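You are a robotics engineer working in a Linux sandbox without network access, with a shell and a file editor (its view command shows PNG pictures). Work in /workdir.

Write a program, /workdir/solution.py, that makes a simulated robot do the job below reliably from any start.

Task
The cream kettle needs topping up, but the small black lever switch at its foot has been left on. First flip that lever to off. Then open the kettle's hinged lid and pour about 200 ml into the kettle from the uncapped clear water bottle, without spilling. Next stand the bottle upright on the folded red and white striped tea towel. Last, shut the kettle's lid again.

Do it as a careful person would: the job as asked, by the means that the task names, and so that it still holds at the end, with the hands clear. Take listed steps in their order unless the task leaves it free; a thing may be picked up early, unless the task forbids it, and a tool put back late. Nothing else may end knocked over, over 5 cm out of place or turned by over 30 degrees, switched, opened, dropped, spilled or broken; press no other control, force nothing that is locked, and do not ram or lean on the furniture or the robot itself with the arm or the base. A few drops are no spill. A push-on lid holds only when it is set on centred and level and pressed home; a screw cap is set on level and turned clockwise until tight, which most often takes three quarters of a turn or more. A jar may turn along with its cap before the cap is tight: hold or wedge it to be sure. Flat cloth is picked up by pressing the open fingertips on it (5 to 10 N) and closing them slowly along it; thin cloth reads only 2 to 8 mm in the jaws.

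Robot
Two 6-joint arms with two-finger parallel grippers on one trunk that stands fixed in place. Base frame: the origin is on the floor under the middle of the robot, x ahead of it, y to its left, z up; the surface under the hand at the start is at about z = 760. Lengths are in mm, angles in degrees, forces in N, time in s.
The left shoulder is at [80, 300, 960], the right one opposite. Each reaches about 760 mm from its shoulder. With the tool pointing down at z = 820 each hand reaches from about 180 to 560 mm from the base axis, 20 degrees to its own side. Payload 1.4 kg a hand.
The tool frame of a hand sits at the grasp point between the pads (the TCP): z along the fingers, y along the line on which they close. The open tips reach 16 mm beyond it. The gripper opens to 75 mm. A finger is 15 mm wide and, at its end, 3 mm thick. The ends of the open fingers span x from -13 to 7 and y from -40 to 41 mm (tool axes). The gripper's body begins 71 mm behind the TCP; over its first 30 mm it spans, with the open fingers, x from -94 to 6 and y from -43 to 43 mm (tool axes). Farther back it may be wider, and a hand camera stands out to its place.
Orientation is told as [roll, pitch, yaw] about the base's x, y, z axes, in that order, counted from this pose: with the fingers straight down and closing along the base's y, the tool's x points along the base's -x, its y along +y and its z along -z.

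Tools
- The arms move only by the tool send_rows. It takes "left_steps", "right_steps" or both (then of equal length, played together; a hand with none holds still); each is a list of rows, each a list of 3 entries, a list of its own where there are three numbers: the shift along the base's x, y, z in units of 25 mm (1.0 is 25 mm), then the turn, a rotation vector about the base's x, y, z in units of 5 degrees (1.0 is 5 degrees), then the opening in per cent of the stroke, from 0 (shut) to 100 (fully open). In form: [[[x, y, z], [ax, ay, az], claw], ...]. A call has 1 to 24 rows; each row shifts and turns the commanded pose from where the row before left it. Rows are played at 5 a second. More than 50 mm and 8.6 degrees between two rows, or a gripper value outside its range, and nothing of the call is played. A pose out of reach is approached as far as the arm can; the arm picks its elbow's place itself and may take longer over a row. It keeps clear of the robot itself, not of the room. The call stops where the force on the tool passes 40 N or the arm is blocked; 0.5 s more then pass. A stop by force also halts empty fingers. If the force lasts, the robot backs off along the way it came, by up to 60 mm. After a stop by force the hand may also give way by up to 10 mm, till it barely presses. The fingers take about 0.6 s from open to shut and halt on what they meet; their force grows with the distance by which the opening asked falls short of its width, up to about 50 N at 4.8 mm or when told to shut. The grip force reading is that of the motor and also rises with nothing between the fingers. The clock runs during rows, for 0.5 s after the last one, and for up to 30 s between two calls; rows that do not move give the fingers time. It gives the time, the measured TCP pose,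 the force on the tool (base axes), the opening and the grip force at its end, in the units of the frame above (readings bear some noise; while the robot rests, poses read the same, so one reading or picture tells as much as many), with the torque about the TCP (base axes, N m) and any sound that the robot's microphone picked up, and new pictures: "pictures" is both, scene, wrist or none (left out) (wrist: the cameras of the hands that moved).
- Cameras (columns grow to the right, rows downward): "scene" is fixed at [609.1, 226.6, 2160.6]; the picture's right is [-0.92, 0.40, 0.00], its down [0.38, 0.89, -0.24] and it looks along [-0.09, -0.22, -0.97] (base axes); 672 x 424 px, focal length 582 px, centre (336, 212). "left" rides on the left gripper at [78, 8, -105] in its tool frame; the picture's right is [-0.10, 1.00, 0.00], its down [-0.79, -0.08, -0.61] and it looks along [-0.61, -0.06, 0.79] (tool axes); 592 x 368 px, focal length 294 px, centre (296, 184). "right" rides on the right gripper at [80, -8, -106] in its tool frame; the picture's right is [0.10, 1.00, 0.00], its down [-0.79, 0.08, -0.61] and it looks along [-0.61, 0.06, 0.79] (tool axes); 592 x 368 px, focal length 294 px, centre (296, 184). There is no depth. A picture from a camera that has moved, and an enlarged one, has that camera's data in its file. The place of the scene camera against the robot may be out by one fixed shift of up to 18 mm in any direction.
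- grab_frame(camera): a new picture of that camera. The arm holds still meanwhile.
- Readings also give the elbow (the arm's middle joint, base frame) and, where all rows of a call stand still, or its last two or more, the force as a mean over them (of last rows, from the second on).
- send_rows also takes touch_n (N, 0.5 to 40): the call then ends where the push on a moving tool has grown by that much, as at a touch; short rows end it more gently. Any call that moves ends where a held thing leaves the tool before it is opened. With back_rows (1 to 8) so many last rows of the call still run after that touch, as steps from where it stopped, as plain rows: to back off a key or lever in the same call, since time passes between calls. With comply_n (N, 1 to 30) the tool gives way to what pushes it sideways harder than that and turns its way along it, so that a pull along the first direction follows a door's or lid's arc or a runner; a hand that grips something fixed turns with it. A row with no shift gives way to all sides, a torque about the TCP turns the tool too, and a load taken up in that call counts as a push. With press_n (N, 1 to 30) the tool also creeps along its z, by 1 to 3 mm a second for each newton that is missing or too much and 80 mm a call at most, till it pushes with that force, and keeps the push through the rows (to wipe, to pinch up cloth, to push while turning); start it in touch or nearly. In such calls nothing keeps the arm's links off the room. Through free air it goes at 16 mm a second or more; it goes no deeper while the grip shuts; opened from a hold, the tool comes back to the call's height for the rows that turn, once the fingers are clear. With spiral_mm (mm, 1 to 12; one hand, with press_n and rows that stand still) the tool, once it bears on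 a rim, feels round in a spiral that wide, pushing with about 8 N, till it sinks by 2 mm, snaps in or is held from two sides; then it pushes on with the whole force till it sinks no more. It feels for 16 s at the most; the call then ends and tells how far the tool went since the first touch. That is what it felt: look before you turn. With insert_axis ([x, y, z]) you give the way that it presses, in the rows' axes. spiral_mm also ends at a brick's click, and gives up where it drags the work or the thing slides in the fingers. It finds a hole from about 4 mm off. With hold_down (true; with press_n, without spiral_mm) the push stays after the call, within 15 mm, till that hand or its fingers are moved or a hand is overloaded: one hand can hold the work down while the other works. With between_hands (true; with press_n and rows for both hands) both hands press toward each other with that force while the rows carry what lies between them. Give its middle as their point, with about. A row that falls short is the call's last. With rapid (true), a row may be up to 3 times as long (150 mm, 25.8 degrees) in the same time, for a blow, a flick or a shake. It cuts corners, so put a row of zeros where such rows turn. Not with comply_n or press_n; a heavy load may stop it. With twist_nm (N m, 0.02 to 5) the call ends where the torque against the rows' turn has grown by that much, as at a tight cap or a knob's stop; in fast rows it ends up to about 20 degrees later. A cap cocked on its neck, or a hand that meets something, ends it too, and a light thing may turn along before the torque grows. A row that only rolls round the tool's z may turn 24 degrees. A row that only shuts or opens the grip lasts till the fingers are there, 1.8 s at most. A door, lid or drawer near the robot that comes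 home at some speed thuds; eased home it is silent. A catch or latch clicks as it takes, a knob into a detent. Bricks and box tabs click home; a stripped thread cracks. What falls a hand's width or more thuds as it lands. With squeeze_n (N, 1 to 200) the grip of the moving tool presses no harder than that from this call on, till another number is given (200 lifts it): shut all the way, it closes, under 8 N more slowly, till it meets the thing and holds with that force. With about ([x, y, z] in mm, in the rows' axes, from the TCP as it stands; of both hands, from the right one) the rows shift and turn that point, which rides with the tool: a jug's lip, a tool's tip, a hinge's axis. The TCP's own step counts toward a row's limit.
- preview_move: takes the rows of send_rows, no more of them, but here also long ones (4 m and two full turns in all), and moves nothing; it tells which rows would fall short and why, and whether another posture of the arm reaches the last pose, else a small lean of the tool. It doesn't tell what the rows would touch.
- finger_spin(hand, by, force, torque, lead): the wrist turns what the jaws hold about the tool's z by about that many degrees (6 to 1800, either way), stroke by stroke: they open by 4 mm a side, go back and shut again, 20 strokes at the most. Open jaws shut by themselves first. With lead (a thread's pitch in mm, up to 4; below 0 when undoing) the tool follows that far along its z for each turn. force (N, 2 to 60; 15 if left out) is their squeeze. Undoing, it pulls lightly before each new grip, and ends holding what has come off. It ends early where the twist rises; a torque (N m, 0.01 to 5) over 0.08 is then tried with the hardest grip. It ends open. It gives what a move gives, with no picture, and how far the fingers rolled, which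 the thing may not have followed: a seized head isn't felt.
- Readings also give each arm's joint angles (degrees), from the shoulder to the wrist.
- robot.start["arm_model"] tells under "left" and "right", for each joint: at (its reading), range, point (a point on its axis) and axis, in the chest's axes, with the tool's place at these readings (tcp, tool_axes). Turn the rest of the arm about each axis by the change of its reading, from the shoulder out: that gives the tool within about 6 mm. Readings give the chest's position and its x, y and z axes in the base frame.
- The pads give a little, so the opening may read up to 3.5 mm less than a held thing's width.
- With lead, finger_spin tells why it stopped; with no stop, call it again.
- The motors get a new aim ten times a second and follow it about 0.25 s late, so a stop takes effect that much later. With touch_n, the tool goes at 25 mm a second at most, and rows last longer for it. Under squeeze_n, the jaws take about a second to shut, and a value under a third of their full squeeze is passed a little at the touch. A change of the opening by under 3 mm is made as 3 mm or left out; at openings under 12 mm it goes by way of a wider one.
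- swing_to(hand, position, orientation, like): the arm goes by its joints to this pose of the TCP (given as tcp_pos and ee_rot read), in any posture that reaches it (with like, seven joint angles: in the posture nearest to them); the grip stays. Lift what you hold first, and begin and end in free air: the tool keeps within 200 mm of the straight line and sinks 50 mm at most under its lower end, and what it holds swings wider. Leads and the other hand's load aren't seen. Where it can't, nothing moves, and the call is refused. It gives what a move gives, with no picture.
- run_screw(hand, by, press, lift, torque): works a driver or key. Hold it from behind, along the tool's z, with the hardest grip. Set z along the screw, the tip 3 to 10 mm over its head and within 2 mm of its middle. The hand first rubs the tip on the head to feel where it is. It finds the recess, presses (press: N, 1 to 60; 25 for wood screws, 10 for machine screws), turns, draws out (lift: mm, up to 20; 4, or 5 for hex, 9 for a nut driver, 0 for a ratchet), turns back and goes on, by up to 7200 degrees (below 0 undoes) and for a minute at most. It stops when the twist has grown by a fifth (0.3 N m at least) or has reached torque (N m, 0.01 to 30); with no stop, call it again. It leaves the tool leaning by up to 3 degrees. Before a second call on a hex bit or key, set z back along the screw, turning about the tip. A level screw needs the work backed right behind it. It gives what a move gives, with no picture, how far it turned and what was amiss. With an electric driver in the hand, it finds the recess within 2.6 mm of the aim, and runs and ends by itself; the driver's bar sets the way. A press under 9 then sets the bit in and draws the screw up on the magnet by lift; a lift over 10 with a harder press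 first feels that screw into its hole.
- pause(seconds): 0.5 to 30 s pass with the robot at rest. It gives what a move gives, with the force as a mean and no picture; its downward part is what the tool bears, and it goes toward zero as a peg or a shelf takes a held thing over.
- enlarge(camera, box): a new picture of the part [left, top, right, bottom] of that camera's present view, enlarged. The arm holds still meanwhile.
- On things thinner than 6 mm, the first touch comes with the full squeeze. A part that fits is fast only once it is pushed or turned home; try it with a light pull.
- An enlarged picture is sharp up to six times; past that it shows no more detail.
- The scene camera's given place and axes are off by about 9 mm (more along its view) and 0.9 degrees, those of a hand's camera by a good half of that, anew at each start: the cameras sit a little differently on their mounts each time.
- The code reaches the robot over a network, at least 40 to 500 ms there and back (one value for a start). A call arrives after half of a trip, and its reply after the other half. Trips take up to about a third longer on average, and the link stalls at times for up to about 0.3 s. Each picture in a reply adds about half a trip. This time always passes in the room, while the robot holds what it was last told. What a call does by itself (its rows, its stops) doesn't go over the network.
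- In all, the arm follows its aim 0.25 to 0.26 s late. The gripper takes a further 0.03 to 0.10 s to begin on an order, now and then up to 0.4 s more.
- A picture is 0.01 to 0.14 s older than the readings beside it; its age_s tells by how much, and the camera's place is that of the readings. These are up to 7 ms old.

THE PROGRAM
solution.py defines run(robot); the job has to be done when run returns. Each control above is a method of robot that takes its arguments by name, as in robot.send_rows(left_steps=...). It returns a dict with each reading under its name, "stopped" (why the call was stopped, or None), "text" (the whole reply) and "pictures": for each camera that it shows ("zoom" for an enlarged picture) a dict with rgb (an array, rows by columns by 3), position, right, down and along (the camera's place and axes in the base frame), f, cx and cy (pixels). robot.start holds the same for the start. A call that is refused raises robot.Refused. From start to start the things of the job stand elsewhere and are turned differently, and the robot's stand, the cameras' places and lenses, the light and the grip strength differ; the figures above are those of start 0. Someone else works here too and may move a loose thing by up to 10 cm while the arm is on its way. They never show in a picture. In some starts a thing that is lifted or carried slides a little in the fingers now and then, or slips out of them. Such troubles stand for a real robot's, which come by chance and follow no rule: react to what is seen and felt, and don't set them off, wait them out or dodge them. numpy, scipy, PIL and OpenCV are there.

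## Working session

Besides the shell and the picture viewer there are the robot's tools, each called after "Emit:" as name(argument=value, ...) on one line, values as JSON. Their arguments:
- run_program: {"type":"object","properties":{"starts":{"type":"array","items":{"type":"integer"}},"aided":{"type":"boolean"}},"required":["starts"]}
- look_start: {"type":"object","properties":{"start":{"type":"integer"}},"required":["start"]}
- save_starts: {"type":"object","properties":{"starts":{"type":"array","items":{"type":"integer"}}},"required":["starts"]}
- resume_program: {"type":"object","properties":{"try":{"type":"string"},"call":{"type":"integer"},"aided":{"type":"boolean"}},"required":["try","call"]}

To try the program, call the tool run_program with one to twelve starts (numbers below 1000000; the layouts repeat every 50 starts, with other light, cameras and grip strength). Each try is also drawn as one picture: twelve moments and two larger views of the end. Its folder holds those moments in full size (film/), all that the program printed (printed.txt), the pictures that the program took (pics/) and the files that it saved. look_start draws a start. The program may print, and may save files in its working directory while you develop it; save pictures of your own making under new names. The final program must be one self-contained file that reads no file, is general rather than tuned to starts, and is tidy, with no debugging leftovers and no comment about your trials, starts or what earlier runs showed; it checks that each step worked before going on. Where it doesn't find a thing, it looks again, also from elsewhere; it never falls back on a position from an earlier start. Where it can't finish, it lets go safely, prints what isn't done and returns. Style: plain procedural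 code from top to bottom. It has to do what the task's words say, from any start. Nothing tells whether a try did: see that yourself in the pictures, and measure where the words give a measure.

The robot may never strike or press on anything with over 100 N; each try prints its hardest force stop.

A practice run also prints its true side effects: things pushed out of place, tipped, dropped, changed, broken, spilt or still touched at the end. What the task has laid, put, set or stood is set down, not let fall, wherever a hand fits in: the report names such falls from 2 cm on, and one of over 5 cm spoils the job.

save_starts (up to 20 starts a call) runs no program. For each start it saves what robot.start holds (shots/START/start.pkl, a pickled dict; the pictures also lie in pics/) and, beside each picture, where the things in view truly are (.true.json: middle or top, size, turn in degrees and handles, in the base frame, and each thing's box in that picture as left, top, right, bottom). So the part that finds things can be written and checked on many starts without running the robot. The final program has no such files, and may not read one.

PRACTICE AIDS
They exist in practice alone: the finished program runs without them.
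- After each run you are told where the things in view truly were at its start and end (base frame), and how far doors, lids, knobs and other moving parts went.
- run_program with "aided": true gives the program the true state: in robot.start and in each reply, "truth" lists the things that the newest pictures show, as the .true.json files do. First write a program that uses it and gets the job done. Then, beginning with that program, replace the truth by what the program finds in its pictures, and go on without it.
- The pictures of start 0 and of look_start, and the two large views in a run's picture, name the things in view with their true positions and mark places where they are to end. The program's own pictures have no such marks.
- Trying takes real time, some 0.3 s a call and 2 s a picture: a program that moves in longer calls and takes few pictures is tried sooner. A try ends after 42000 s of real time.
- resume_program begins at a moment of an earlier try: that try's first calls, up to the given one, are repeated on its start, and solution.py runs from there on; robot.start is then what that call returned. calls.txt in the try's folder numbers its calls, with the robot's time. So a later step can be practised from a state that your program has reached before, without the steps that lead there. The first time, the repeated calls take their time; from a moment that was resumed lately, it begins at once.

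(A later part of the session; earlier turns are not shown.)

```bash
cd /workdir; cat dev/parts/b_move.py dev/parts/c_see.py
```

```text
# ---------------------------------------------------------------- moving

def send(job, arm, poses, **options):
    """Play commanded poses as rows. Returns why the call was stopped, or None."""
    rows, last = [], arm["aim"]
    for pose in poses:
        rows.append([((pose[0] - last[0]) / 25).tolist(), (turn_of(pose[1] @ last[1].T) / 5).tolist(),
                     100 * arm["opening"] / STROKE])
        last = pose
    reply = job["robot"].send_rows(**{arm["hand"] + "_steps": rows}, **options)
    for each in job["arms"].values():
        take_readings(each, reply)
    job["reply"] = reply
    now = read_pose(reply, arm["hand"])
    lost = reply["stopped"] or length(now[0] - last[0]) > 40
    arm["aim"] = now if lost else last
    return reply["stopped"] or ("fell short" if lost else None)


def follow(job, arm, path, speed=40.0, push=None, **options):
    """Move through true joint angles, easing in and out, with the commands ahead of the friction.

    speed is the longest row in mm. push is the force to end with where the hand is in touch with
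    something; such a move learns nothing about the joints' sag. Returns why the move was stopped, or None.
    """
    wanted = np.array([arm["read"]] + [q - misreading(arm, q) - arm["slack"] for q in path])
    ways, way = [arm["way"]], arm["way"]
    for step in np.diff(wanted, axis=0):
        way = np.clip(way + step / 0.2, -1, 1)
        ways.append(way)
    commands = wanted + arm["sag"] + FRICTION_LAG * np.array(ways)
    extra = np.zeros(6) if push is None else give_under(arm, path[-1], push, forward(arm, path[-1])[0])
    commands += np.linspace(arm["extra"], extra, len(commands))
    commands[0] = inverse(arm, arm["aim"], WRIST_TO_TCP)
    fine = np.array([a + t * (b - a) for a, b in zip(commands, commands[1:]) for t in (0, .25, .5, .75)]
                    + [commands[-1]])
    poses = [forward(arm, q) for q in fine]
    steps = [max(length(b[0] - a[0]), 5.8 * length(turn_of(b[1] @ a[1].T))) + 1e-6
             for a, b in zip(poses, poses[1:])]
    run = np.r_[0, np.cumsum(steps)]
    calls = int(np.ceil(1.5 * run[-1] / speed / 23))
    count = int(np.ceil(1.5 * run[-1] / speed / calls)) + 1
    t = np.arange(1, count + 1) / count
    for call in range(calls):
        marks = run[-1] * (call + t * t * (3 - 2 * t)) / calls
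        rows = np.array([np.interp(marks, run, column) for column in fine.T]).T
        stopped = send(job, arm, [forward(arm, q, WRIST_TO_TCP) for q in rows], **options)
        if stopped:
            arm.update(sag=np.zeros(6), way=np.zeros(6), extra=np.zeros(6))
            return stopped
    arm["way"], arm["extra"] = way, extra
    if push is None:
        arm["sag"] = np.clip(arm["sag"] + 0.7 * (wanted[-1] - arm["read"]), -8, 8)
    return None


def solved(arm, poses):
    path = [inverse(arm, pose) for pose in poses]
    if min(map(leeway, path)) < -3:
        raise Unfinished("the %s arm cannot reach far enough" % arm["hand"])
    return path


def glide(job, arm, pose, speed=15.0, **options):
    """Move the tool in a straight line."""
    now = tool_now(arm)
    count = 1 + int(max(length(pose[0] - now[0]) / 15, length(turn_of(pose[1] @ now[1].T)) / 5))
    return follow(job, arm, solved(arm, between(now, pose, count)), speed, **options)


def settle(job, arm, pose, tolerance=1.5):
    """Correct until the tool rests at the pose. Returns the distance that is left."""
    for attempt in range(6):
        now = tool_now(arm)
        miss = max(length(pose[0] - now[0]), 2 * length(turn_of(pose[1] @ now[1].T)))
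        if miss < tolerance or attempt == 5 or glide(job, arm, pose, 6):
            break
    return miss


def set_fingers(job, arm, opening, **options):
    arm["opening"] = opening
    send(job, arm, [arm["aim"]] * 4, **options)


# ---------------------------------------------------------------- pictures

def camera_at(arm, tool):
    return chained(tool, (arm["mount"][0], arm["mount"][1] @ turn_by(arm["skew"])))


def pixels(view, camera, points):
    p = within(camera, points)
    return view["centre"] + view["f"] * p[..., :2] / np.maximum(p[..., 2:], 1.0)


def sample(image, uv):
    """Interpolated values at pixel places of any shape."""
    flat = np.clip(uv, -9, 2000).astype(np.float32).reshape(-1, 2) - 0.5
    grid = np.vstack([flat, np.zeros((-len(flat) % 1024, 2), np.float32)]).reshape(-1, 1024, 2)
    found = cv2.remap(image, grid, None, cv2.INTER_LINEAR, borderMode=cv2.BORDER_REPLICATE)
    return found.reshape(grid.size // 2, -1)[:len(flat)].reshape(uv.shape[:-1] + image.shape[2:])


def soft(x):
    return (1 / (1 + np.exp(-np.clip(x, -30, 30)))).astype(np.float32)


def finger_outline(side, gap):
    shape = np.array([(6, 0, 16), (-7, 0, 16), (-21, 0, 2), (-50, 0, -30), (-70, 0, -58), (6, 30, -66),
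                      (6, 19, -36), (6, 9.5, -14), (6, 6.3, -1), (6, 3.2, 15)])
    return (shape + [0, gap / 2, 0]) * [1, side, 1]


def free_of_hand(arm, view):
    """1 where the picture shows the room, 0 on the hand itself and along the picture's border."""
    wide = arm["gap"] / 2 + 30
    body = [(6, -wide, -59), (6, wide, -59), (-94, wide + 30, -100), (-94, -wide - 30, -100)]
    mask = np.ones(view["rgb"].shape[:2], np.uint8)
    for part in (finger_outline(1, arm["gap"]), finger_outline(-1, arm["gap"]), body):
        corners = np.round(pixels(view, arm["mount"], part)).astype(np.int32)
        cv2.fillConvexPoly(mask, cv2.convexHull(corners), 0)
    free = (cv2.distanceTransform(mask, cv2.DIST_L2, 3) > view["f"] / 50).astype(np.float32)
    free[:2] = free[-2:] = free[:, :2] = free[:, -2:] = 0
    return free


def new_view(arm, picture):
    """A picture with the joint readings that go with it and its maps of dark and cream."""
    rgb = picture["rgb"].astype(np.float32)
    view = dict(rgb=rgb, f=picture["f"], centre=np.array([picture["cx"], picture["cy"]], float),
                read=arm["read"] + arm["slack"], camera=camera_at(arm, tool_now(arm)))
    view["free"] = free_of_hand(arm, view)
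    smooth = np.log(cv2.GaussianBlur(rgb, (0, 0), 1.0) + 8)
    light = cv2.GaussianBlur(rgb.mean(2), (0, 0), 0.6)
    bright = np.percentile(light, 85)
    tones = smooth[..., :2] - smooth[..., 1:]
    if arm["tint"] is None:
        arm["tint"] = np.median(tones[light > bright], axis=0)
    view["red"], view["yellow"] = np.moveaxis(tones - arm["tint"], 2, 0)
    view["light"] = light / bright
    view["dark"] = soft((0.42 - view["light"]) / 0.04)
    view["cream"] = (soft((view["yellow"] - 0.05) / 0.012) * soft((0.17 - view["yellow"]) / 0.015)
                     * (1 - view["dark"]))
    return view


def look(job, arm):
    picture = job["robot"].grab_frame(camera=arm["hand"])["pictures"][arm["hand"]]
    if arm["gap"] > STROKE - 1:
        arm["brightest"] = np.maximum(arm["brightest"], picture["rgb"].max(2))
    arm["lens"] = dict(f=picture["f"], centre=np.array([picture["cx"], picture["cy"]], float))
    return new_view(arm, picture)


def look_closely(job, arm, point, radius):
    """An enlarged picture of the ball about a point."""
    camera = camera_at(arm, tool_now(arm))
    size = 2 * arm["lens"]["centre"]
    half = arm["lens"]["f"] * radius / within(camera, point)[2]
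    half = np.clip(half, size[1] / 12, size[1] / 2) * size / size[1]
    middle = np.clip(pixels(arm["lens"], camera, point), half, size - half)
    box = [int(x) for x in np.r_[middle - half, middle + half]]
    return new_view(arm, job["robot"].enlarge(camera=arm["hand"], box=box)["pictures"]["zoom"])


def measure_mount(arm):
    """Place the camera on the hand by where it sees the open fingertips."""
    lens, tips, seen = arm["lens"], [], []
    for side in (-1, 1):
        tips.append([6, side * (STROKE / 2 + 2), 16])
        expected = pixels(lens, arm["mount"], tips[-1])
        outline = pixels(lens, arm["mount"], finger_outline(side, STROKE)) - expected + [14, 9]
        pattern = np.full((36 * 8, 28 * 8), 255, np.uint8)
        cv2.fillPoly(pattern, [np.round(outline * 8 - 0.5).astype(np.int32)], 0)
        pattern = cv2.resize(pattern, (28, 36), interpolation=cv2.INTER_AREA).astype(np.float32)
        left, top = np.round(expected - [54, 41]).astype(int)
        window = arm["brightest"][top:top + 100, left:left + 108].astype(np.float32)
        window = np.minimum(window, np.float32(2.6 * np.percentile(window, 8) + 10))
        match = cv2.matchTemplate(window, cv2.GaussianBlur(pattern, (0, 0), 0.7), cv2.TM_CCOEFF_NORMED)
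        row, column = np.add(np.unravel_index(match[1:-1, 1:-1].argmax(), match[1:-1, 1:-1].shape), 1)
        if match[row, column] < 0.8:
            return
        peak = [0.5 * (a - c) / min(a - 2 * b + c, -1e-6)
                for a, b, c in (match[row, column - 1:column + 2], match[row - 1:row + 2, column])]
        seen.append(np.add([left + column + 14, top + row + 9], peak))
    axes = arm["mount"][1]
    place = least_squares(lambda p: (pixels(lens, (p, axes), tips) - seen).ravel(), arm["mount"][0]).x
    arm["mount"] = place, axes


def pose_seeing(arm, eye, target, roll=0.0):
    """The tool pose with the camera at eye and the target in the clear part of its picture."""
    sight = target - eye
    axes = pointing(bearing(sight), bearing([length(sight[:2]), -sight[2]]), roll) @ ry(27)
    return eye - axes @ arm["mount"][0], axes


# ---------------------------------------------------------------- finding the kettle

def kettle_radius(height):
    return 78.6 - 0.1053 * (height - 32.4)


def kettle_outline(eye):
    """Edge points seen from eye, their tangents, the way out of the cream or the base, their kinds.

    Kinds: 0 cream to dark, 1 cream to anything, 2 dark to anything.
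    """
    parts = []

    def add(radius, height, angles, upright, outward, kind, facing, wanted=True):
        points = circle(radius, height, angles)
        out = unit(points * [1, 1, 0])
        around, rising = np.cross(UP, out), UP - 0.1053 * out
        normal = outward * (around if upright else UP)
        if upright and kind == 1:
            normal = out
        shown = wanted & (((out + 0.1 * UP) * unit(eye - points)).sum(1) > facing)
        parts.append(np.c_[points, rising if upright else around, normal + 0 * points,
                           np.full(len(points), kind)][shown])

    a = np.arange(0, 360, 4.0)
    off_handle, off_lever = abs(a - 180), abs(a - LEVER_BEARING)
    add(78.6, 32.4, a, False, -1, 0, 0.25, (off_handle > 25) & (off_lever > 9))
    add(60.1, 208, a, False, 1, 1, 0.25, (off_handle > 25) & (off_handle < 125))
    add(89.5, 0.5, a, False, -1, 2, 0.2, (off_handle > 25) & (off_lever > 22))
    z = np.arange(42, 186, 6.0)
    half = np.degrees(np.arccos(np.clip(kettle_radius(eye[2]) / length(eye[:2]), -1, 1)))
    for angle in (bearing(eye) - half, bearing(eye) + half):
        add(kettle_radius(z), z, angle, True, 1, 1, -1, abs(angle % 360 - 180) > 22)
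    z = np.arange(56, 150, 7.0)
    add(kettle_radius(z), z, 67.9 + (z - 100) / 1000, True, 1, 0, 0.35)
    add(kettle_radius(z), z, 87.9 - (z - 100) / 1000, True, -1, 0, 0.35)
    add(kettle_radius(49.8), 49.8, np.linspace(72, 84, 4), False, 1, 0, 0.35)
    add(kettle_radius(159.9), 159.9, np.linspace(72, 84, 4), False, -1, 0, 0.35)
    table = np.vstack(parts)
    return table[:, :3], table[:, 3:6], table[:, 6:9], table[:, 9]


def kettle_edges(view, camera, reach):
    """Match the outline to edges within reach pixels; camera is in the kettle's frame."""
    points, tangents, outward, kinds = kettle_outline(camera[0])
    uv = pixels(view, camera, points)
    along = unit(pixels(view, camera, points + tangents) - uv)
    across = np.c_[-along[:, 1], along[:, 0]]
    across *= np.sign(((pixels(view, camera, points + outward) - uv) * across).sum(1))[:, None]
    steps = np.arange(-reach - 6, reach + 6.1, 0.5)
    grid = (uv[:, None, None] + steps[:, None, None] * across[:, None, None]
            + np.array([[-1.2], [0], [1.2]]) * along[:, None, None])
    cream, dark, colour = (sample(view[name], grid).mean(2) for name in ("cream", "dark", "rgb"))
    inner = np.arange(12, len(steps) - 12)

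    def mean(profile, first, last):
        total = np.cumsum(profile, 1)
        return (total[:, inner + last] - total[:, inner + first - 1]) / (last - first + 1)

    cream_ends = mean(cream, -8, -1) - mean(cream, 1, 8)
    dark_begins = mean(dark, 1, 4) - mean(dark, -8, -1) + 0.3
    score = np.choose(kinds.astype(int)[:, None],
                      [np.minimum(cream_ends, dark_begins), cream_ends, mean(dark, -8, -1) - mean(dark, 1, 8)])
    best = np.argmax(score - 0.25 * (steps[inner] / reach) ** 2, 1)[:, None]
    rows = np.arange(len(points))[:, None]
    strip = colour[rows, inner[best] + np.arange(-8, 9)]
    slope = length(strip[:, 2:] - strip[:, :-2])
    near = np.argmax((slope * np.exp(-np.arange(-7, 8) ** 2 / 32))[:, 2:-2], 1)[:, None] + np.arange(5)
    weight = np.maximum(slope[rows, near] - 0.5 * slope[rows, near].max(1, keepdims=True), 1e-9)
    offset = steps[inner[best]][:, 0] + 0.5 * np.average(near - 7, axis=1, weights=weight)
    hits = uv + offset[:, None] * across
    good = (score[rows, best][:, 0] > 0.4) & (sample(view["free"], hits) > 0.5)
    return (points[good], hits[good], across[good]), (sample(view["free"], uv) > 0.5).sum()


def edge_errors(view, camera, edges):
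    points, hits, across = edges
    return ((pixels(view, camera, points) - hits) * across).sum(1)


def robust(errors, scale):
    return np.sign(errors) * np.sqrt(np.log1p((errors / scale) ** 2))


def fit_kettle(view, guess, tilt, height):
    """The kettle's pose that fits the picture, or None; tilt and height say how free those are."""
    def pose(x):
        return guess[0] + x[:3], turn_by(x[3:]) @ guess[1]

    def camera(x):
        return chained(inverted(pose(x)), view["camera"])

    def residuals(x):
        return np.r_[robust(edge_errors(view, camera(x), edges), max(0.5, reach / 5)),
                     x / [30, 30, height, tilt, tilt, 4]]

    x = np.zeros(6)
    for reach in (20, 12, 8, 4, 3):
        edges, shown = kettle_edges(view, camera(x), reach)
        if len(edges[0]) < 20:
            return None
        x = least_squares(residuals, x, max_nfev=15).x
    close = abs(edge_errors(view, camera(x), edges)) < 1
    view["edges"] = tuple(part[close] for part in edges)
    view["share"] = close.sum() / max(shown, 1)
    return pose(x) if close.sum() >= 40 and view["share"] > 0.6 else None


def search_kettle(view, tilt):
    """The best place and heading for a cream cone on a black base anywhere on the table."""
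    marks = np.array([(kettle_radius(z), a, z, 0) for z in (42, 80, 120, 160, 198)
                      for a in (-62, -35, -12, 12, 35, 62)]
                     + [(r, a, z, 1) for r, z in ((89, 12), (80, 27)) for a in range(-60, 61, 24)]
                     + [(35, -80, 220, 1), (35, 80, 220, 1), (45, 0, 218, 1), (0, 0, 223, 1)]
                     + [(kettle_radius(z) + 13, a, z, 2) for z in (55, 90, 125, 160) for a in (-85, 85)])
    maps = cv2.GaussianBlur(np.dstack([view["cream"], view["dark"], view["free"]]), (0, 0), 1.5)
    eye = view["camera"][0]

    def best_of(feet, rolls):
        angles = marks[:, 1] + bearing((eye - feet).T)[:, None]
        points = feet[:, None] + circle(marks[:, 0], marks[:, 2], angles)
        found = []
        for roll in rolls:
            cream, dark, free = np.moveaxis(sample(maps, pixels(view, (eye, view["camera"][1] @ rz(roll)),
                                                                points)), 2, 0)
            score = sum((value * free)[:, marks[:, 3] == kind].mean(1) for kind, value in
                        enumerate([cream - 0.4, 0.8 * (dark - 0.4), 0.6 * (0.3 - cream)]))
            found.append((score.max(), roll, feet[score.argmax()]))
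        return max(found, key=lambda entry: entry[0])

    def lattice(*axes):
        return np.stack(np.meshgrid(*axes), -1).reshape(-1, 3).astype(float)

    heights = TABLE + 8 * tilt * np.array([-1, -0.5, 0, 0.5, 1])
    _, roll, foot = best_of(lattice(np.arange(280, 900, 16), np.arange(-650, 651, 16), heights), (-tilt, 0, tilt))
    near = np.arange(-18, 19, 6)
    _, roll, foot = best_of(foot + lattice(near, near, near), roll + tilt * np.array([-0.5, 0, 0.5]))
    camera = eye, view["camera"][1] @ rz(roll)

    z = np.arange(58, 156, 12.0)
    marks = np.array([(kettle_radius(h), a, h, 1) for h in z for a in (72, 79, 86)]
                     + [(kettle_radius(h) + 3, 180, h, 1) for h in (50, 55, 60, 190, 195, 200)]
                     + [(80, LEVER_BEARING, 36, 1), (84, LEVER_BEARING, 38, 1)]
                     + [(kettle_radius(h), a, h, -1.3) for h in z for a in (61, 97)])
    headings = np.arange(0, 360, 3.0)
    points = circle(marks[:, 0], marks[:, 2], marks[:, 1] + headings[:, None])
    facing = np.clip(4 * ((unit(points * [1, 1, 0]) + 0.1 * UP) * unit(eye - foot - points)).sum(2) - 0.8, 0, 1)
    uv = pixels(view, camera, foot + points)
    score = (1 - sample(view["cream"], uv) - 0.2 * (marks[:, 3] > 0)) * sample(view["free"], uv) * facing
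    pose = foot, rz(headings[(score @ marks[:, 3]).argmax()])
    return chained(view["camera"], chained(inverted(camera), pose))


def upright(pose):
    return pose[0], rz(bearing(pose[1][:, 0]))


def calibrate(job):
    """Fit the joints' misreadings and the kettle's place to all pictures of it; gives their errors."""
    arms = [arm for arm in job["arms"].values() if arm["views"]]
    foot, heading = job["kettle"][0], bearing(job["kettle"][1][:, 0])
    spread = np.r_[1.2, 2, 2, 2.5, 2.5, 4, 1e-3, 0.08, 0.1, 0.3, 0.3, 0.3, 0.4, 0.4, 0.4, 1.5, 1, 2.5]

    def errors(x):
        job["kettle"] = np.array([x[0], x[1], TABLE + x[2]]), rz(x[3])
        found = []
        for arm, own in zip(arms, x[4:].reshape(len(arms), -1) * spread):
            arm.update(offsets=own[:6], flex=own[6:12], skew=own[12:15], tcp=WRIST_TO_TCP + own[15:])
            for view in arm["views"]:
                view["camera"] = camera_at(arm, forward(arm, view["read"] + own[:6] + own[6:12] * view["weight"]))
                found.append(edge_errors(view, chained(inverted(job["kettle"]), view["camera"]), view["edges"]))
        return found

    for arm in arms:
        for view in arm["views"]:
            view["weight"] = weight_torques(arm, view["read"])
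    start = np.r_[foot[:2], 0, heading, np.zeros(len(spread) * len(arms))]
    x = least_squares(lambda x: np.r_[np.concatenate(errors(x)) / 3, x[2] / 1.5, x[4:]], start, x_scale="jac").x
    return [np.sqrt(np.mean(e ** 2)) for e in errors(x)]
```

```bash
cd /workdir; cat dev/parts/d_room.py dev/parts/e_lever.py dev/dv.py solution.py
```

```text
# ---------------------------------------------------------------- keeping clear

PARKED = np.array([0.0, -15, 95, 80, 0, 0])
BOTTLE_SHAPE = [(31, 3), (32, 40), (32, 90), (32, 135), (24, 158), (18, 175), (17, 195), (13, 213)]
BOTTLE_POINTS = np.vstack([circle(r, z, np.arange(0, 360, 30)) for r, z in BOTTLE_SHAPE])
FINGER_POINTS = np.array([(6, 3, 16), (-7, 3, 16), (6, 8, -5), (-26, 8, -5), (6, 14, -25), (-44, 14, -25),
                          (6, 30, -62), (-25, 30, -62), (-50, 30, -62), (-72, 30, -62), (-94, 30, -62)])
BODY_POINTS = np.array(list(itertools.product((6, -44, -94), (-43, 0, 43), (-62, -100)))
                       + list(itertools.product((61, 97), (-26, 26), (-124, -88))) + [(40, 0, -108)]
                       + [(-9, 0, -130), (-79, 0, -130), (-44, 35, -130), (-44, -35, -130)])


def arm_points(arm, q, gap, tips=True):
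    """Balls that cover hand and arm: their middles and their radii."""
    tool, (shoulder, elbow, wrist, palm) = links(arm, q)
    finger = FINGER_POINTS[0 if tips else 4:] + [0, gap / 2, 0]
    hand = placed(tool, np.vstack([finger, finger * [1, -1, 1], BODY_POINTS]))
    limbs = [palm, wrist, elbow, (2 * wrist + elbow) / 3, (wrist + 2 * elbow) / 3, (shoulder + elbow) / 2]
    return np.vstack([hand, limbs]), np.r_[np.zeros(len(hand)), 38, 38, 45, 35, 35, 35]


def outside(*excess):
    """Distance from a box or a drum, given the excess over each of its half sizes."""
    excess = np.array(excess)
    return np.linalg.norm(np.maximum(excess, 0), axis=0) + np.minimum(excess.max(0), 0)


def lid_frame(angle):
    """What the lid's swing does to the kettle's frame."""
    return HINGE - ry(-angle) @ HINGE, ry(-angle)


def distance_to_kettle(job, points, lid):
    local = within(job["kettle"], points)
    x, y, z = local.T
    r = np.hypot(x, y)
    u, v, w = within(lid_frame(lid), local).T
    return np.min([outside(r - kettle_radius(z), z - RIM), outside(r - 90, z - 24),
                   outside(np.hypot(x - 55, y) - 25, abs(z - 200) - 13),
                   outside(abs(x + 100) - 42, abs(y) - 13, abs(z - 125) - 85),
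                   outside(np.hypot(u, v) - 62, abs(w - 218) - 7),
                   length(np.c_[u, v, w] - KNOB) - 12,
                   length(local - circle(112, 32, LEVER_BEARING)) - 20], 0)


def clearance(job, arm, q, gap=None, lid=None, tips=True, hold=None):
    """The least distance of the arm, and of the bottle that it holds, from all that is known."""
    points, radii = arm_points(arm, q, arm["opening"] if gap is None else gap, tips)
    x, y, z = points.T
    gaps = [z - TABLE - 12, outside(abs(x - 47) - 123, abs(y) - 430, abs(z - 828) - 28)]
    if job["bottle"] is not None and hold is None:
        x, y, z = (points - job["bottle"]).T
        gaps += [outside(np.hypot(x, y) - 32, z - 150), outside(np.hypot(x, y) - 18, z - 213)]
    least = (np.min(gaps, 0) - radii).min()
    if hold is not None:
        points = np.vstack([points, placed(chained(forward(arm, q), hold), BOTTLE_POINTS)])
        radii = np.r_[radii, np.zeros(len(BOTTLE_POINTS))]
    if job["kettle"] is not None:
        least = min(least, (distance_to_kettle(job, points, job["lid"] if lid is None else lid) - radii).min())
    other = job["arms"]["left" if arm["hand"] == "right" else "right"]
    theirs, sizes = other["resting"]
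    return min(least, (length(points[:, None] - theirs) - radii[:, None] - sizes).min() - 25)


def joint_line(start, end):
    count = 1 + int(abs(end - start).max() / 4)
    return [start + t * (end - start) for t in np.linspace(0, 1, count + 1)[1:]]


def route(job, arm, start, goal):
    """A clear way between two postures, drawing the arm up and in where it has to; or None."""
    def drawn_in(q, share):
        return q + share * (PARKED - q) * [0, 1, 1, 1, 0, 0]

    wanted = min(35, clearance(job, arm, start) - 4, clearance(job, arm, goal) - 4)
    for first, second in sorted(itertools.product((0, 0.3, 0.6, 1), repeat=2), key=sum):
        stops = [start, drawn_in(start, first), drawn_in(goal, second), goal]
        legs = [joint_line(a, b) for a, b in zip(stops, stops[1:]) if abs(a - b).max() > 0]
        if all(clearance(job, arm, q) > wanted for leg in legs for q in leg):
            return legs
    return None


def travel(job, arm, goal):
    legs = route(job, arm, joints_now(arm), goal)
    if legs is None:
        raise Unfinished("no clear way for the %s arm" % arm["hand"])
    for leg in legs:
        if follow(job, arm, leg):
            raise Unfinished("the %s arm was stopped on its way" % arm["hand"])


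def park(job, arm):
    travel(job, arm, PARKED + [12 * arm["side"], 0, 0, 0, 0, 0])
    arm["resting"] = arm_points(arm, joints_now(arm), STROKE)


# ---------------------------------------------------------------- looking round

def spot_kettle(job, view, doubt):
    """The kettle's pose as this picture shows it, given a doubt in degrees about the camera's."""
    pose = None if job["kettle"] is None else fit_kettle(view, job["kettle"], doubt, 8 * doubt)
    if pose is None or view["share"] < 0.8:
        pose = fit_kettle(view, search_kettle(view, doubt), doubt, 8 * doubt)
    return pose


def lookouts(arm):
    """Postures high over the table, to search it from."""
    return [np.array([swing * arm["side"], -5, 90, bend, 0, 0]) for swing, bend in
            ((-25, 65), (15, 65), (-50, 70), (-25, 85), (50, 75), (15, 85))]


def viewpoints(job, arm, target):
    """Postures high over the robot's side of the table that have the target in view."""
    found = []
    for out, swing, height, roll in itertools.product((130, 220, 310, 400), range(-60, 61, 20),
                                                      (1060, 1150, 1240), (-60, 0, 60)):
        eye = np.r_[arm["root"][:2], 0] + circle(out, height, swing)
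        q = inverse(arm, pose_seeing(arm, eye, target, roll))
        if leeway(q) < 8 or not 330 < length(eye - target) < 750 or eye[0] < 150:
            continue
        hand = arm_points(arm, q, STROKE)[0][:-6]
        if hand[:, 2].min() > TABLE + 260 and abs(hand[:, 1]).max() < 480 and clearance(job, arm, q) > 40:
            found.append(q)
    return found


def study_kettle(job, arm):
    """Look at the kettle from unlike postures, to learn its place and how the joints misread."""
    choices = viewpoints(job, arm, placed(job["kettle"], [0, 0, 110]))
    used = [view["read"] for view in arm["views"]] or [PARKED]
    while choices and len(arm["views"]) < 7 and len(used) < 12:
        unlike = [length((q - used) * [1, 1, 1, 1, 1, 0.5]).min() for q in choices]
        used.append(choices.pop(int(np.argmax(unlike))))
        travel(job, arm, used[-1])
        view = look(job, arm)
        job["seen"].append((arm, view))
        if spot_kettle(job, view, 5 if len(arm["views"]) < 3 else 2) is not None:
            arm["views"].append(view)
            measure_mount(arm)
            print("  ", arm["hand"], used[-1].round(), len(view["edges"][0]), round(view["share"], 2), np.round(calibrate(job), 1))
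        else:
            print("  ", arm["hand"], used[-1].round(), "no", view.get("share"))


def survey(job):
    arms = list(job["arms"].values())
    for arm in arms:
        if glide(job, arm, shifted(tool_now(arm), 115 * UP), 40):
            raise Unfinished("the %s arm cannot rise" % arm["hand"])
        park(job, arm)
    for turn in range(6):
        for arm in arms:
            if job["kettle"] is None:
                travel(job, arm, lookouts(arm)[turn])
                view = look(job, arm)
                job["seen"].append((arm, view))
                pose = spot_kettle(job, view, 5)
                if pose is not None:
                    job["kettle"] = upright(pose)
                    arm["views"].append(view)
                    calibrate(job)
                    study_kettle(job, arm)
                park(job, arm)
    if job["kettle"] is None:
        raise Unfinished("the kettle was not found")
    for arm in arms:
        if not arm["views"]:
            study_kettle(job, arm)
            park(job, arm)


def new_job(robot):
    job = dict(robot=robot, arms={hand: new_arm(robot, hand) for hand in SIDES},
               kettle=None, bottle=None, towel=None, lid=0.0, seen=[])
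    for arm in job["arms"].values():
        arm["resting"] = arm_points(arm, arm["read"], STROKE)
        new_view(arm, robot.start["pictures"][arm["hand"]])
    return job


# ---------------------------------------------------------------- the lever

def sight_kettle(job, arm):
    """Refresh the kettle's pose from here, so that it is right relative to this hand."""
    view = look(job, arm)
    pose = fit_kettle(view, job["kettle"], 0.6, 5)
    print("   sight", None if pose is None else (pose[0] - job["kettle"][0], turn_of(pose[1] @ job["kettle"][1].T)), view.get("share"), len(view.get("edges", [[]])[0]))
    if pose is not None:
        job["kettle"] = pose
    return pose is not None


HOOK_GAP = 46.0


def hook_pose(job, style, back=0.0, height=12.0):
    """The tool with its lower fingertip under the lever's paddle, or drawn back from there."""
    askew, pitch, roll = style
    axes = pointing(LEVER_BEARING + 180 - askew, pitch, roll)
    tip = circle(114, height, LEVER_BEARING) - back * unit(axes[:, 2] * [1, 1, 0])
    return chained(job["kettle"], (tip - axes @ [-0.5, -np.sign(roll) * HOOK_GAP / 2, 16], axes))


def plan_hook(job):
    best = None
    for arm, style in itertools.product(job["arms"].values(),
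                                        itertools.product(range(0, 61, 10), (30, 35), (90, -90))):
        path = [inverse(arm, hook_pose(job, style, *place)) for place in ((45, 60), (25, 20), (0, 12), (0, 35))]
        joints = min(map(leeway, path))
        if joints > 2:
            room = min(clearance(job, arm, q, HOOK_GAP, tips=False) for q in path)
            score = min(joints, 15) + min(room, 8) * 2 - abs(style[0] - 25) / 5 - style[1] / 5
            if best is None or score > best[0]:
                best = score, arm, style, joints, room
    if best is None:
        raise Unfinished("the lever is out of reach")
    print("hook", best[1]["hand"], best[2:])
    return best[1:3]

"""dev harness: loads parts, logs robot calls"""
import sys,glob,pickle,time,traceback,os
import numpy as np
np.set_printoptions(precision=1,suppress=True,linewidth=200)
for _f in sorted(glob.glob('/workdir/dev/parts/*.py')): exec(compile(open(_f).read(),_f,'exec'),globals())
class Tap:
    def __init__(s,robot):
        s._r=robot; s.start=robot.start; s.Refused=robot.Refused; s.log=[('start',{},robot.start)]; s.truth={}; s.n=0; s._note(robot.start)
    def _note(s,r):
        for t in r.get('truth',[]): s.truth[t['name']]=t
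    def __getattr__(s,name):
        f=getattr(s._r,name)
        def call(**kw):
            r=f(**kw); s.n+=1; s.log.append((name,kw,r)); s._note(r)
            odd=[l for l in r['text'].split('\n') if not l.startswith(('left_','right_','t:','chest','head')) and 'joints allow' not in l] if name not in('grab_frame','enlarge') else []
            if odd or r.get('stopped'): print('   !',s.n,name,r.get('stopped'),odd)
            return r
        return call
def true_kettle(T):
    k=T['kettle']; a=np.radians(k['yaw']); K=np.array(k['centre'])-31.4*np.array([np.cos(a),np.sin(a),0]); K[2]=760
    return K,rz(k['yaw']+180)
def dump(job,name='job.pkl'):
    j={k:v for k,v in job.items() if k not in('robot','seen','reply')}
    j['arms']={h:{k:v for k,v in a.items() if k!='views'} for h,a in job['arms'].items()}
    j['calls']=job['robot'].n
    pickle.dump(j,open(name,'wb'))
def restore(robot,path):
    job=pickle.load(open(path,'rb')); job['robot']=robot; job['seen']=[]
    for a in job['arms'].values(): a['views']=[]
    return job
def harness(robot,body,quiet=True):
    if quiet: sys.stdout=open('out.txt','w',buffering=1)
    tap=Tap(robot); t=time.time()
    try: body(tap)
    except Exception: print(traceback.format_exc()); sys.__stdout__.write(traceback.format_exc()[-600:])
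    finally:
        print('calls',tap.n,'real',round(time.time()-t),'cpu',round(time.process_time())); pickle.dump(tap.log,open('log.pkl','wb'))
def say(job,arm,tag,pose=None):
    now=tool_now(arm); e='' if pose is None else f"err {now[0]-pose[0]} {turn_of(now[1]@pose[1].T)}"
    print(f"{job['robot'].n:3d} {job['reply']['t']:6.1f} {arm['hand'][0]} {tag:10s}",now[0],e,'F',arm['force'],'T',list(arm['torque'].round(2).tolist()),'gap',arm['gap'],job['reply'][arm['hand']+'_finger_force'])
def tile(ims,cols,w=None,out='/workdir/dev/s.png'):
    ims=[np.clip(i,0,255).astype(np.uint8) for i in ims]
    w=w or ims[0].shape[1]; h=round(ims[0].shape[0]*w/ims[0].shape[1])
    ims=[cv2.resize(i,(w,h),interpolation=cv2.INTER_AREA if i.shape[1]>w else cv2.INTER_CUBIC) for i in ims]
    ims+= [ims[0]*0]*(-len(ims)%cols)
    cv2.imwrite(out,np.vstack([np.hstack(ims[i:i+cols]) for i in range(0,len(ims),cols)])[...,::-1])
def replay(run,jobfile):
    """yield (n, job, arm, view, reply) for each wrist picture of a logged run"""
    L=pickle.load(open(f'/workdir/runs/{run}/log.pkl','rb')); job=pickle.load(open(jobfile if '/' in jobfile else f'/workdir/runs/{run}/{jobfile}','rb'))
    job['truth']={}
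    for a in job['arms'].values(): a.setdefault('slack',np.zeros(6)); a.setdefault('tcp',WRIST_TO_TCP)
    for n,(name,kw,r) in enumerate(L):
        for t in r.get('truth',[]): job['truth'][t['name']]=t
        if 'left_tcp_pos' in r:
            for a in job['arms'].values(): take_readings(a,r)
        if name in('grab_frame','enlarge') and kw['camera'] in SIDES:
            arm=job['arms'][kw['camera']]; yield n,job,arm,new_view(arm,list(r['pictures'].values())[0]),r
def dots(im,uv,col=(0,255,0),r=1.2):
    for u in np.reshape(uv,(-1,2)): cv2.circle(im,tuple(int(x) for x in np.round((np.clip(u,-99,3000)-.5)*16)),int(r*16),col,-1,cv2.LINE_AA,4)
    return im
def lines(im,uv,col=(0,255,0),closed=True):
    cv2.polylines(im,[np.round((np.clip(uv,-999,3000)-.5)*16).astype(np.int32)],closed,col,1,cv2.LINE_AA,4); return im
import sys; sys.path.insert(0,'/workdir/dev')
from dv import *
def body(robot):
    job=restore(robot,'/workdir/runs/013_start0/job.pkl'); job['reply']=robot.start
    T=lambda n:robot.truth[n]['now']
    K=job['kettle']; arm=job['arms']['right']
    def tr(n='kettle lid'): look(job,arm); print('    ',n,T(n),robot.truth['kettle']['centre'],robot.truth['kettle']['tilt'],robot.truth['kettle']['yaw'])
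    def kp(ang,h=15,pitch=12,back=0,up=0):
        axes=pointing(-90+h,pitch)
        return backed(chained(job['kettle'],chained(lid_frame(ang),(KNOB+up*UP-axes@[-2,0,0],axes))),back)
    p=kp(0); Z=np.zeros(3)
    for f in (2,3,4,5,6,7,8,9):
        glide(job,arm,p,12,push=K[1]@[.1*f,0,f]); say(job,arm,f'F{f}',p); tr()
        if T('kettle lid')>5 or arm['gap']<5 or robot.truth['kettle']['tilt']>5: break
    print('offset',arm['aim'][0]-read_pose(job['reply'],'right')[0])
    a=T('kettle lid'); glide(job,arm,kp(a),30,push=Z); say(job,arm,'relax',kp(a)); tr()
    if a<5 or arm['gap']<5: return
    for b in (45,60,70,78,84):
        if b<a: continue
        follow(job,arm,solved(arm,[kp(x) for x in np.linspace(a,b,4)[1:]]),10,push=Z); a=b; say(job,arm,f'a{a}',kp(a)); tr()
        if arm['gap']<5 or robot.truth['kettle']['tilt']>3: return
    dump(job,'job2.pkl')
    for b in (84,76,68,60,52,44,36):
        follow(job,arm,solved(arm,[kp(x) for x in np.linspace(a,b,4)[1:]]),10,push=Z); a=b; say(job,arm,f'a{a}',kp(a)); tr()
        set_fingers(job,arm,44); robot.pause(seconds=1); tr()
        if abs(T('kettle lid')-a)>20: break
        set_fingers(job,arm,0)
def run(robot): harness(robot,body)
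```

```bash
cd /workdir; ls runs/012_start0/pics | head -40; cat dev/sheet.py; cat runs/013_start0/out.txt | tail -50
```

```text
179_left.json
179_left.png
180_zoom.json
180_zoom.png
181_zoom.json
181_zoom.png
182_zoom.json
182_zoom.png
183_zoom.json
183_zoom.png
185_left.json
185_left.png
186_zoom.json
186_zoom.png
187_zoom.json
187_zoom.png
188_zoom.json
188_zoom.png
191_right.json
191_right.png
192_zoom.json
192_zoom.png
193_zoom.json
193_zoom.png
196_right.json
196_right.png
197_zoom.json
197_zoom.png
202_right.json
202_right.png
204_right.json
204_right.png
206_right.json
206_right.png
208_right.json
208_right.png
211_right.json
211_right.png
213_right.json
213_right.png
import sys,glob,os
from PIL import Image, ImageDraw
def sheet(files,out,cols=2,w=None):
    ims=[Image.open(f).convert('RGB') for f in files]
    W=w or max(i.width for i in ims); ims=[i if i.width==W else i.resize((W,round(i.height*W/i.width)),Image.LANCZOS) for i in ims]
    H=max(i.height for i in ims)
    S=Image.new('RGB',(W*cols,H*((len(ims)+cols-1)//cols)))
    for k,(i,f) in enumerate(zip(ims,files)):
        ImageDraw.Draw(i).text((4,4),'/'.join(f.split('/')[-3::2]),fill=(255,255,0)); S.paste(i,(W*(k%cols),H*(k//cols)))
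    S.save(out)
if __name__=='__main__':
    sheet(sys.argv[3:],'/workdir/dev/s.png',int(sys.argv[1]),int(sys.argv[2]))
  2  316.0 r pre        [ 559.4 -176.7  845.9] err [-2.3  0.4  0.6] [ 0.  -0.3 -0.1] F [ 0.5 -0.9  2.6] T [-0.09, 0.07, -0.01] gap 46.1 0.1
  5  320.4 r near       [ 581.6 -172.8  809.6] err [0.3 0.6 0.3] [-0.1 -0.3 -0. ] F [ 0.4 -0.5  2.3] T [-0.05, 0.01, 0.0] gap 46.1 0.0
  6  322.5 r under      [ 605.9 -169.9  796.6] err [ 0.  -1.2 -0.7] [ 0.2  0.  -0. ] F [-3.3 -0.6  2.5] T [-0.01, -0.06, 0.04] gap 46.1 0.0
  7  324.2 r F2         [ 607.7 -168.9  798.8] err [ 1.9 -0.1  1.4] [ 0.4 -0.1 -0.1] F [-4.6 -1.1 -0.2] T [-0.01, -0.03, -0.03] gap 46.1 0.8
     kettle switch 13.9 [700.0, -141.0, 874.0] 0 -90.0 11
  9  327.3 r sq8        [ 603.8 -170.   792.5] err [-2.1 -1.3 -4.8] [-0.   1.4  0. ] F [-4.1 -0.5  1.1] T [0.03, -0.17, 0.02] gap 27.4 9.4
     kettle switch 13.0 [700.0, -141.0, 874.0] 0 -90.0 15
 11  329.1 r sq15       [ 603.8 -170.   792.5] err [-2.1 -1.3 -4.8] [-0.   1.4  0. ] F [-3.4 -0.8  0.4] T [-0.04, -0.12, -0.01] gap 27.4 9.3
     kettle switch 13.0 [700.0, -141.0, 874.0] 0 -90.0 17
 13  331.4 r sq22       [ 603.  -169.1  793.1] err [-2.8 -0.4 -4.2] [0.3 1.4 0.6] F [-5.8 -1.3  1.2] T [0.03, -0.26, -0.04] gap 26.2 18.8
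     kettle switch 11.5 [700.0, -141.0, 874.0] 0 -90.0 21
   ! 15 send_rows None ['heard: click']
 15  333.1 r sq30       [ 604.  -168.2  798.6] err [-1.9  0.6  1.2] [0.5 0.4 1.3] F [-9.1 -2.5  2.2] T [0.01, -0.66, -0.16] gap 19.9 29.0
     kettle switch -0.0 [702.0, -141.0, 874.0] 0 -90.0 23
 17  334.5 r relax      [ 604.  -169.5  799. ] err [-1.9 -0.7 -6.4] [0.  0.4 1. ] F [-0.3 -0.9 -4.5] T [0.07, -0.82, 0.08] gap 19.7 28.7
 19  337.8 r near       [ 573.7 -176.6  805.9] err [-2.6 -2.3 -7.4] [ 0.2  0.9 -0.1] F [ 3.1  0.5 -2. ] T [0.05, 0.15, -0.02] gap 45.8 0.0
     kettle switch 0.0 [702.0, -140.0, 874.0] 0 -90.0 28
 26  351.2 r preknob    [ 656.7 -112.6 1006.5] err [-0.4  0.6 -2. ] [-0.1  0.2 -0.1] F [-3.  -1.3  1. ] T [-0.03, -0.06, -0.01] gap 49.9 0.1
 29  355.7 r knob       [704.9 -99.5 993. ] err [0.7 0.4 0.9] [ 0.2 -0.   0.2] F [3.2 1.4 1.3] T [-0.01, 0.06, -0.02] gap 49.9 0.1
 31  357.6 r grip       [705.  -98.9 993.6] err [0.8 1.  1.5] [ 0.2 -0.2  0.4] F [-0.7  0.3  1.3] T [-0.03, -0.03, -0.01] gap 22.8 49.9
 32  359.5 r a5         [705.3 -99.1 993.2] err [ 1.   2.9 -5.1] [-2.2 -0.6  0.6] F [ 5.5  2.2 -0.6] T [-0.44, -0.17, -0.05] gap 22.8 50.1
     kettle lid 0.1 [702.0, -140.0, 874.0] 0 -90.0 47
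 34  361.7 r a10        [704.8 -99.7 994.4] err [  0.5   5.  -10. ] [-1.6 -0.2  0.8] F [ 8.8  2.8 -0.4] T [-0.33, 0.02, 0.02] gap 22.6 50.1
     kettle lid 0.1 [702.0, -140.0, 874.0] 0 -90.0 50
 36  363.9 r a15        [ 702.7 -101.6  995.6] err [ -1.7   6.2 -14.7] [-1.3  0.7  1.2] F [ 5.7  3.8 -1.7] T [-0.18, -0.17, 0.03] gap 22.1 49.8
     kettle lid 0.1 [701.0, -141.0, 874.0] 1 -89.0 54
 38  366.0 r a20        [ 699.9 -103.3  996.2] err [ -4.5   8.2 -19.6] [-1.5  1.6  1.8] F [ 5.7  3.2 -2.6] T [-0.26, -0.14, 0.06] gap 21.8 50.3
     kettle lid 0.1 [700.0, -141.0, 875.0] 1 -88.0 58
 40  368.2 r a25        [ 700.7 -110.3  998.4] err [ -3.7   5.2 -22.5] [-2.6  1.8  1.7] F [ 6.9  4.2 -2.2] T [-0.41, -0.12, 0.0] gap 21.6 50.0
     kettle lid 0.1 [700.0, -144.0, 876.0] 3 -88.0 61
 42  370.5 r a30        [ 699.7 -106.  1007.3] err [ -4.8  14.1 -18.5] [0.3 2.2 2.5] F [11.2  5.  -2. ] T [0.01, 0.17, 0.05] gap 21.6 50.3
     kettle lid 10.3 [700.0, -140.0, 874.0] 0 -87.0 65
   ! 44 send_rows None ["right hand out of reach, approached as far as the arm can: row 1 (row 1: the arm can't take that pose from this posture; short by 0.0 mm and 3.0 degrees)"]
     kettle lid 2.8 [700.0, -140.0, 874.0] 0 -87.0 69
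 48  379.4 r a45        [ 705.5 -135.3 1033.5] err [ 0.7  0.7 -4. ] [-0.2  1.7  2.6] F [2.3 0.8 1.2] T [-0.05, 0.03, -0.02] gap 0.0 39.0
     kettle lid 2.8 [700.0, -140.0, 874.0] 0 -87.0 73
calls 49 real 73 cpu 1
```

View /workdir/start0/pics/000_scene.png

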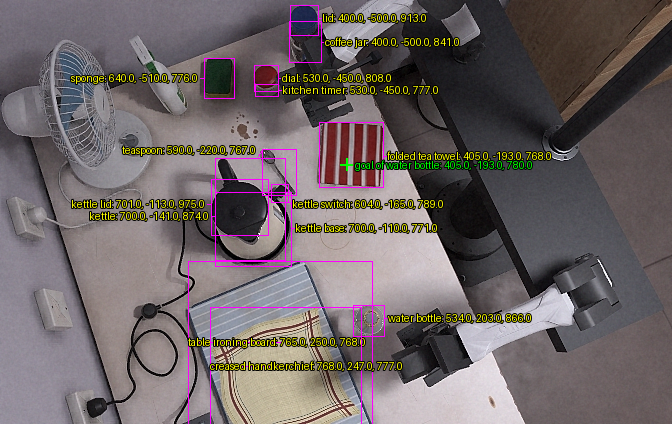

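```bash
cd /workdir/runs/012_start0/pics; python3 /workdir/dev/sheet.py 3 592 179_left.png 180_zoom.png 181_zoom.png 182_zoom.png 183_zoom.png 185_left.png 186_zoom.png 187_zoom.png 188_zoom.png 191_right.png 192_zoom.png 193_zoom.png
```

```text
(no output)
```

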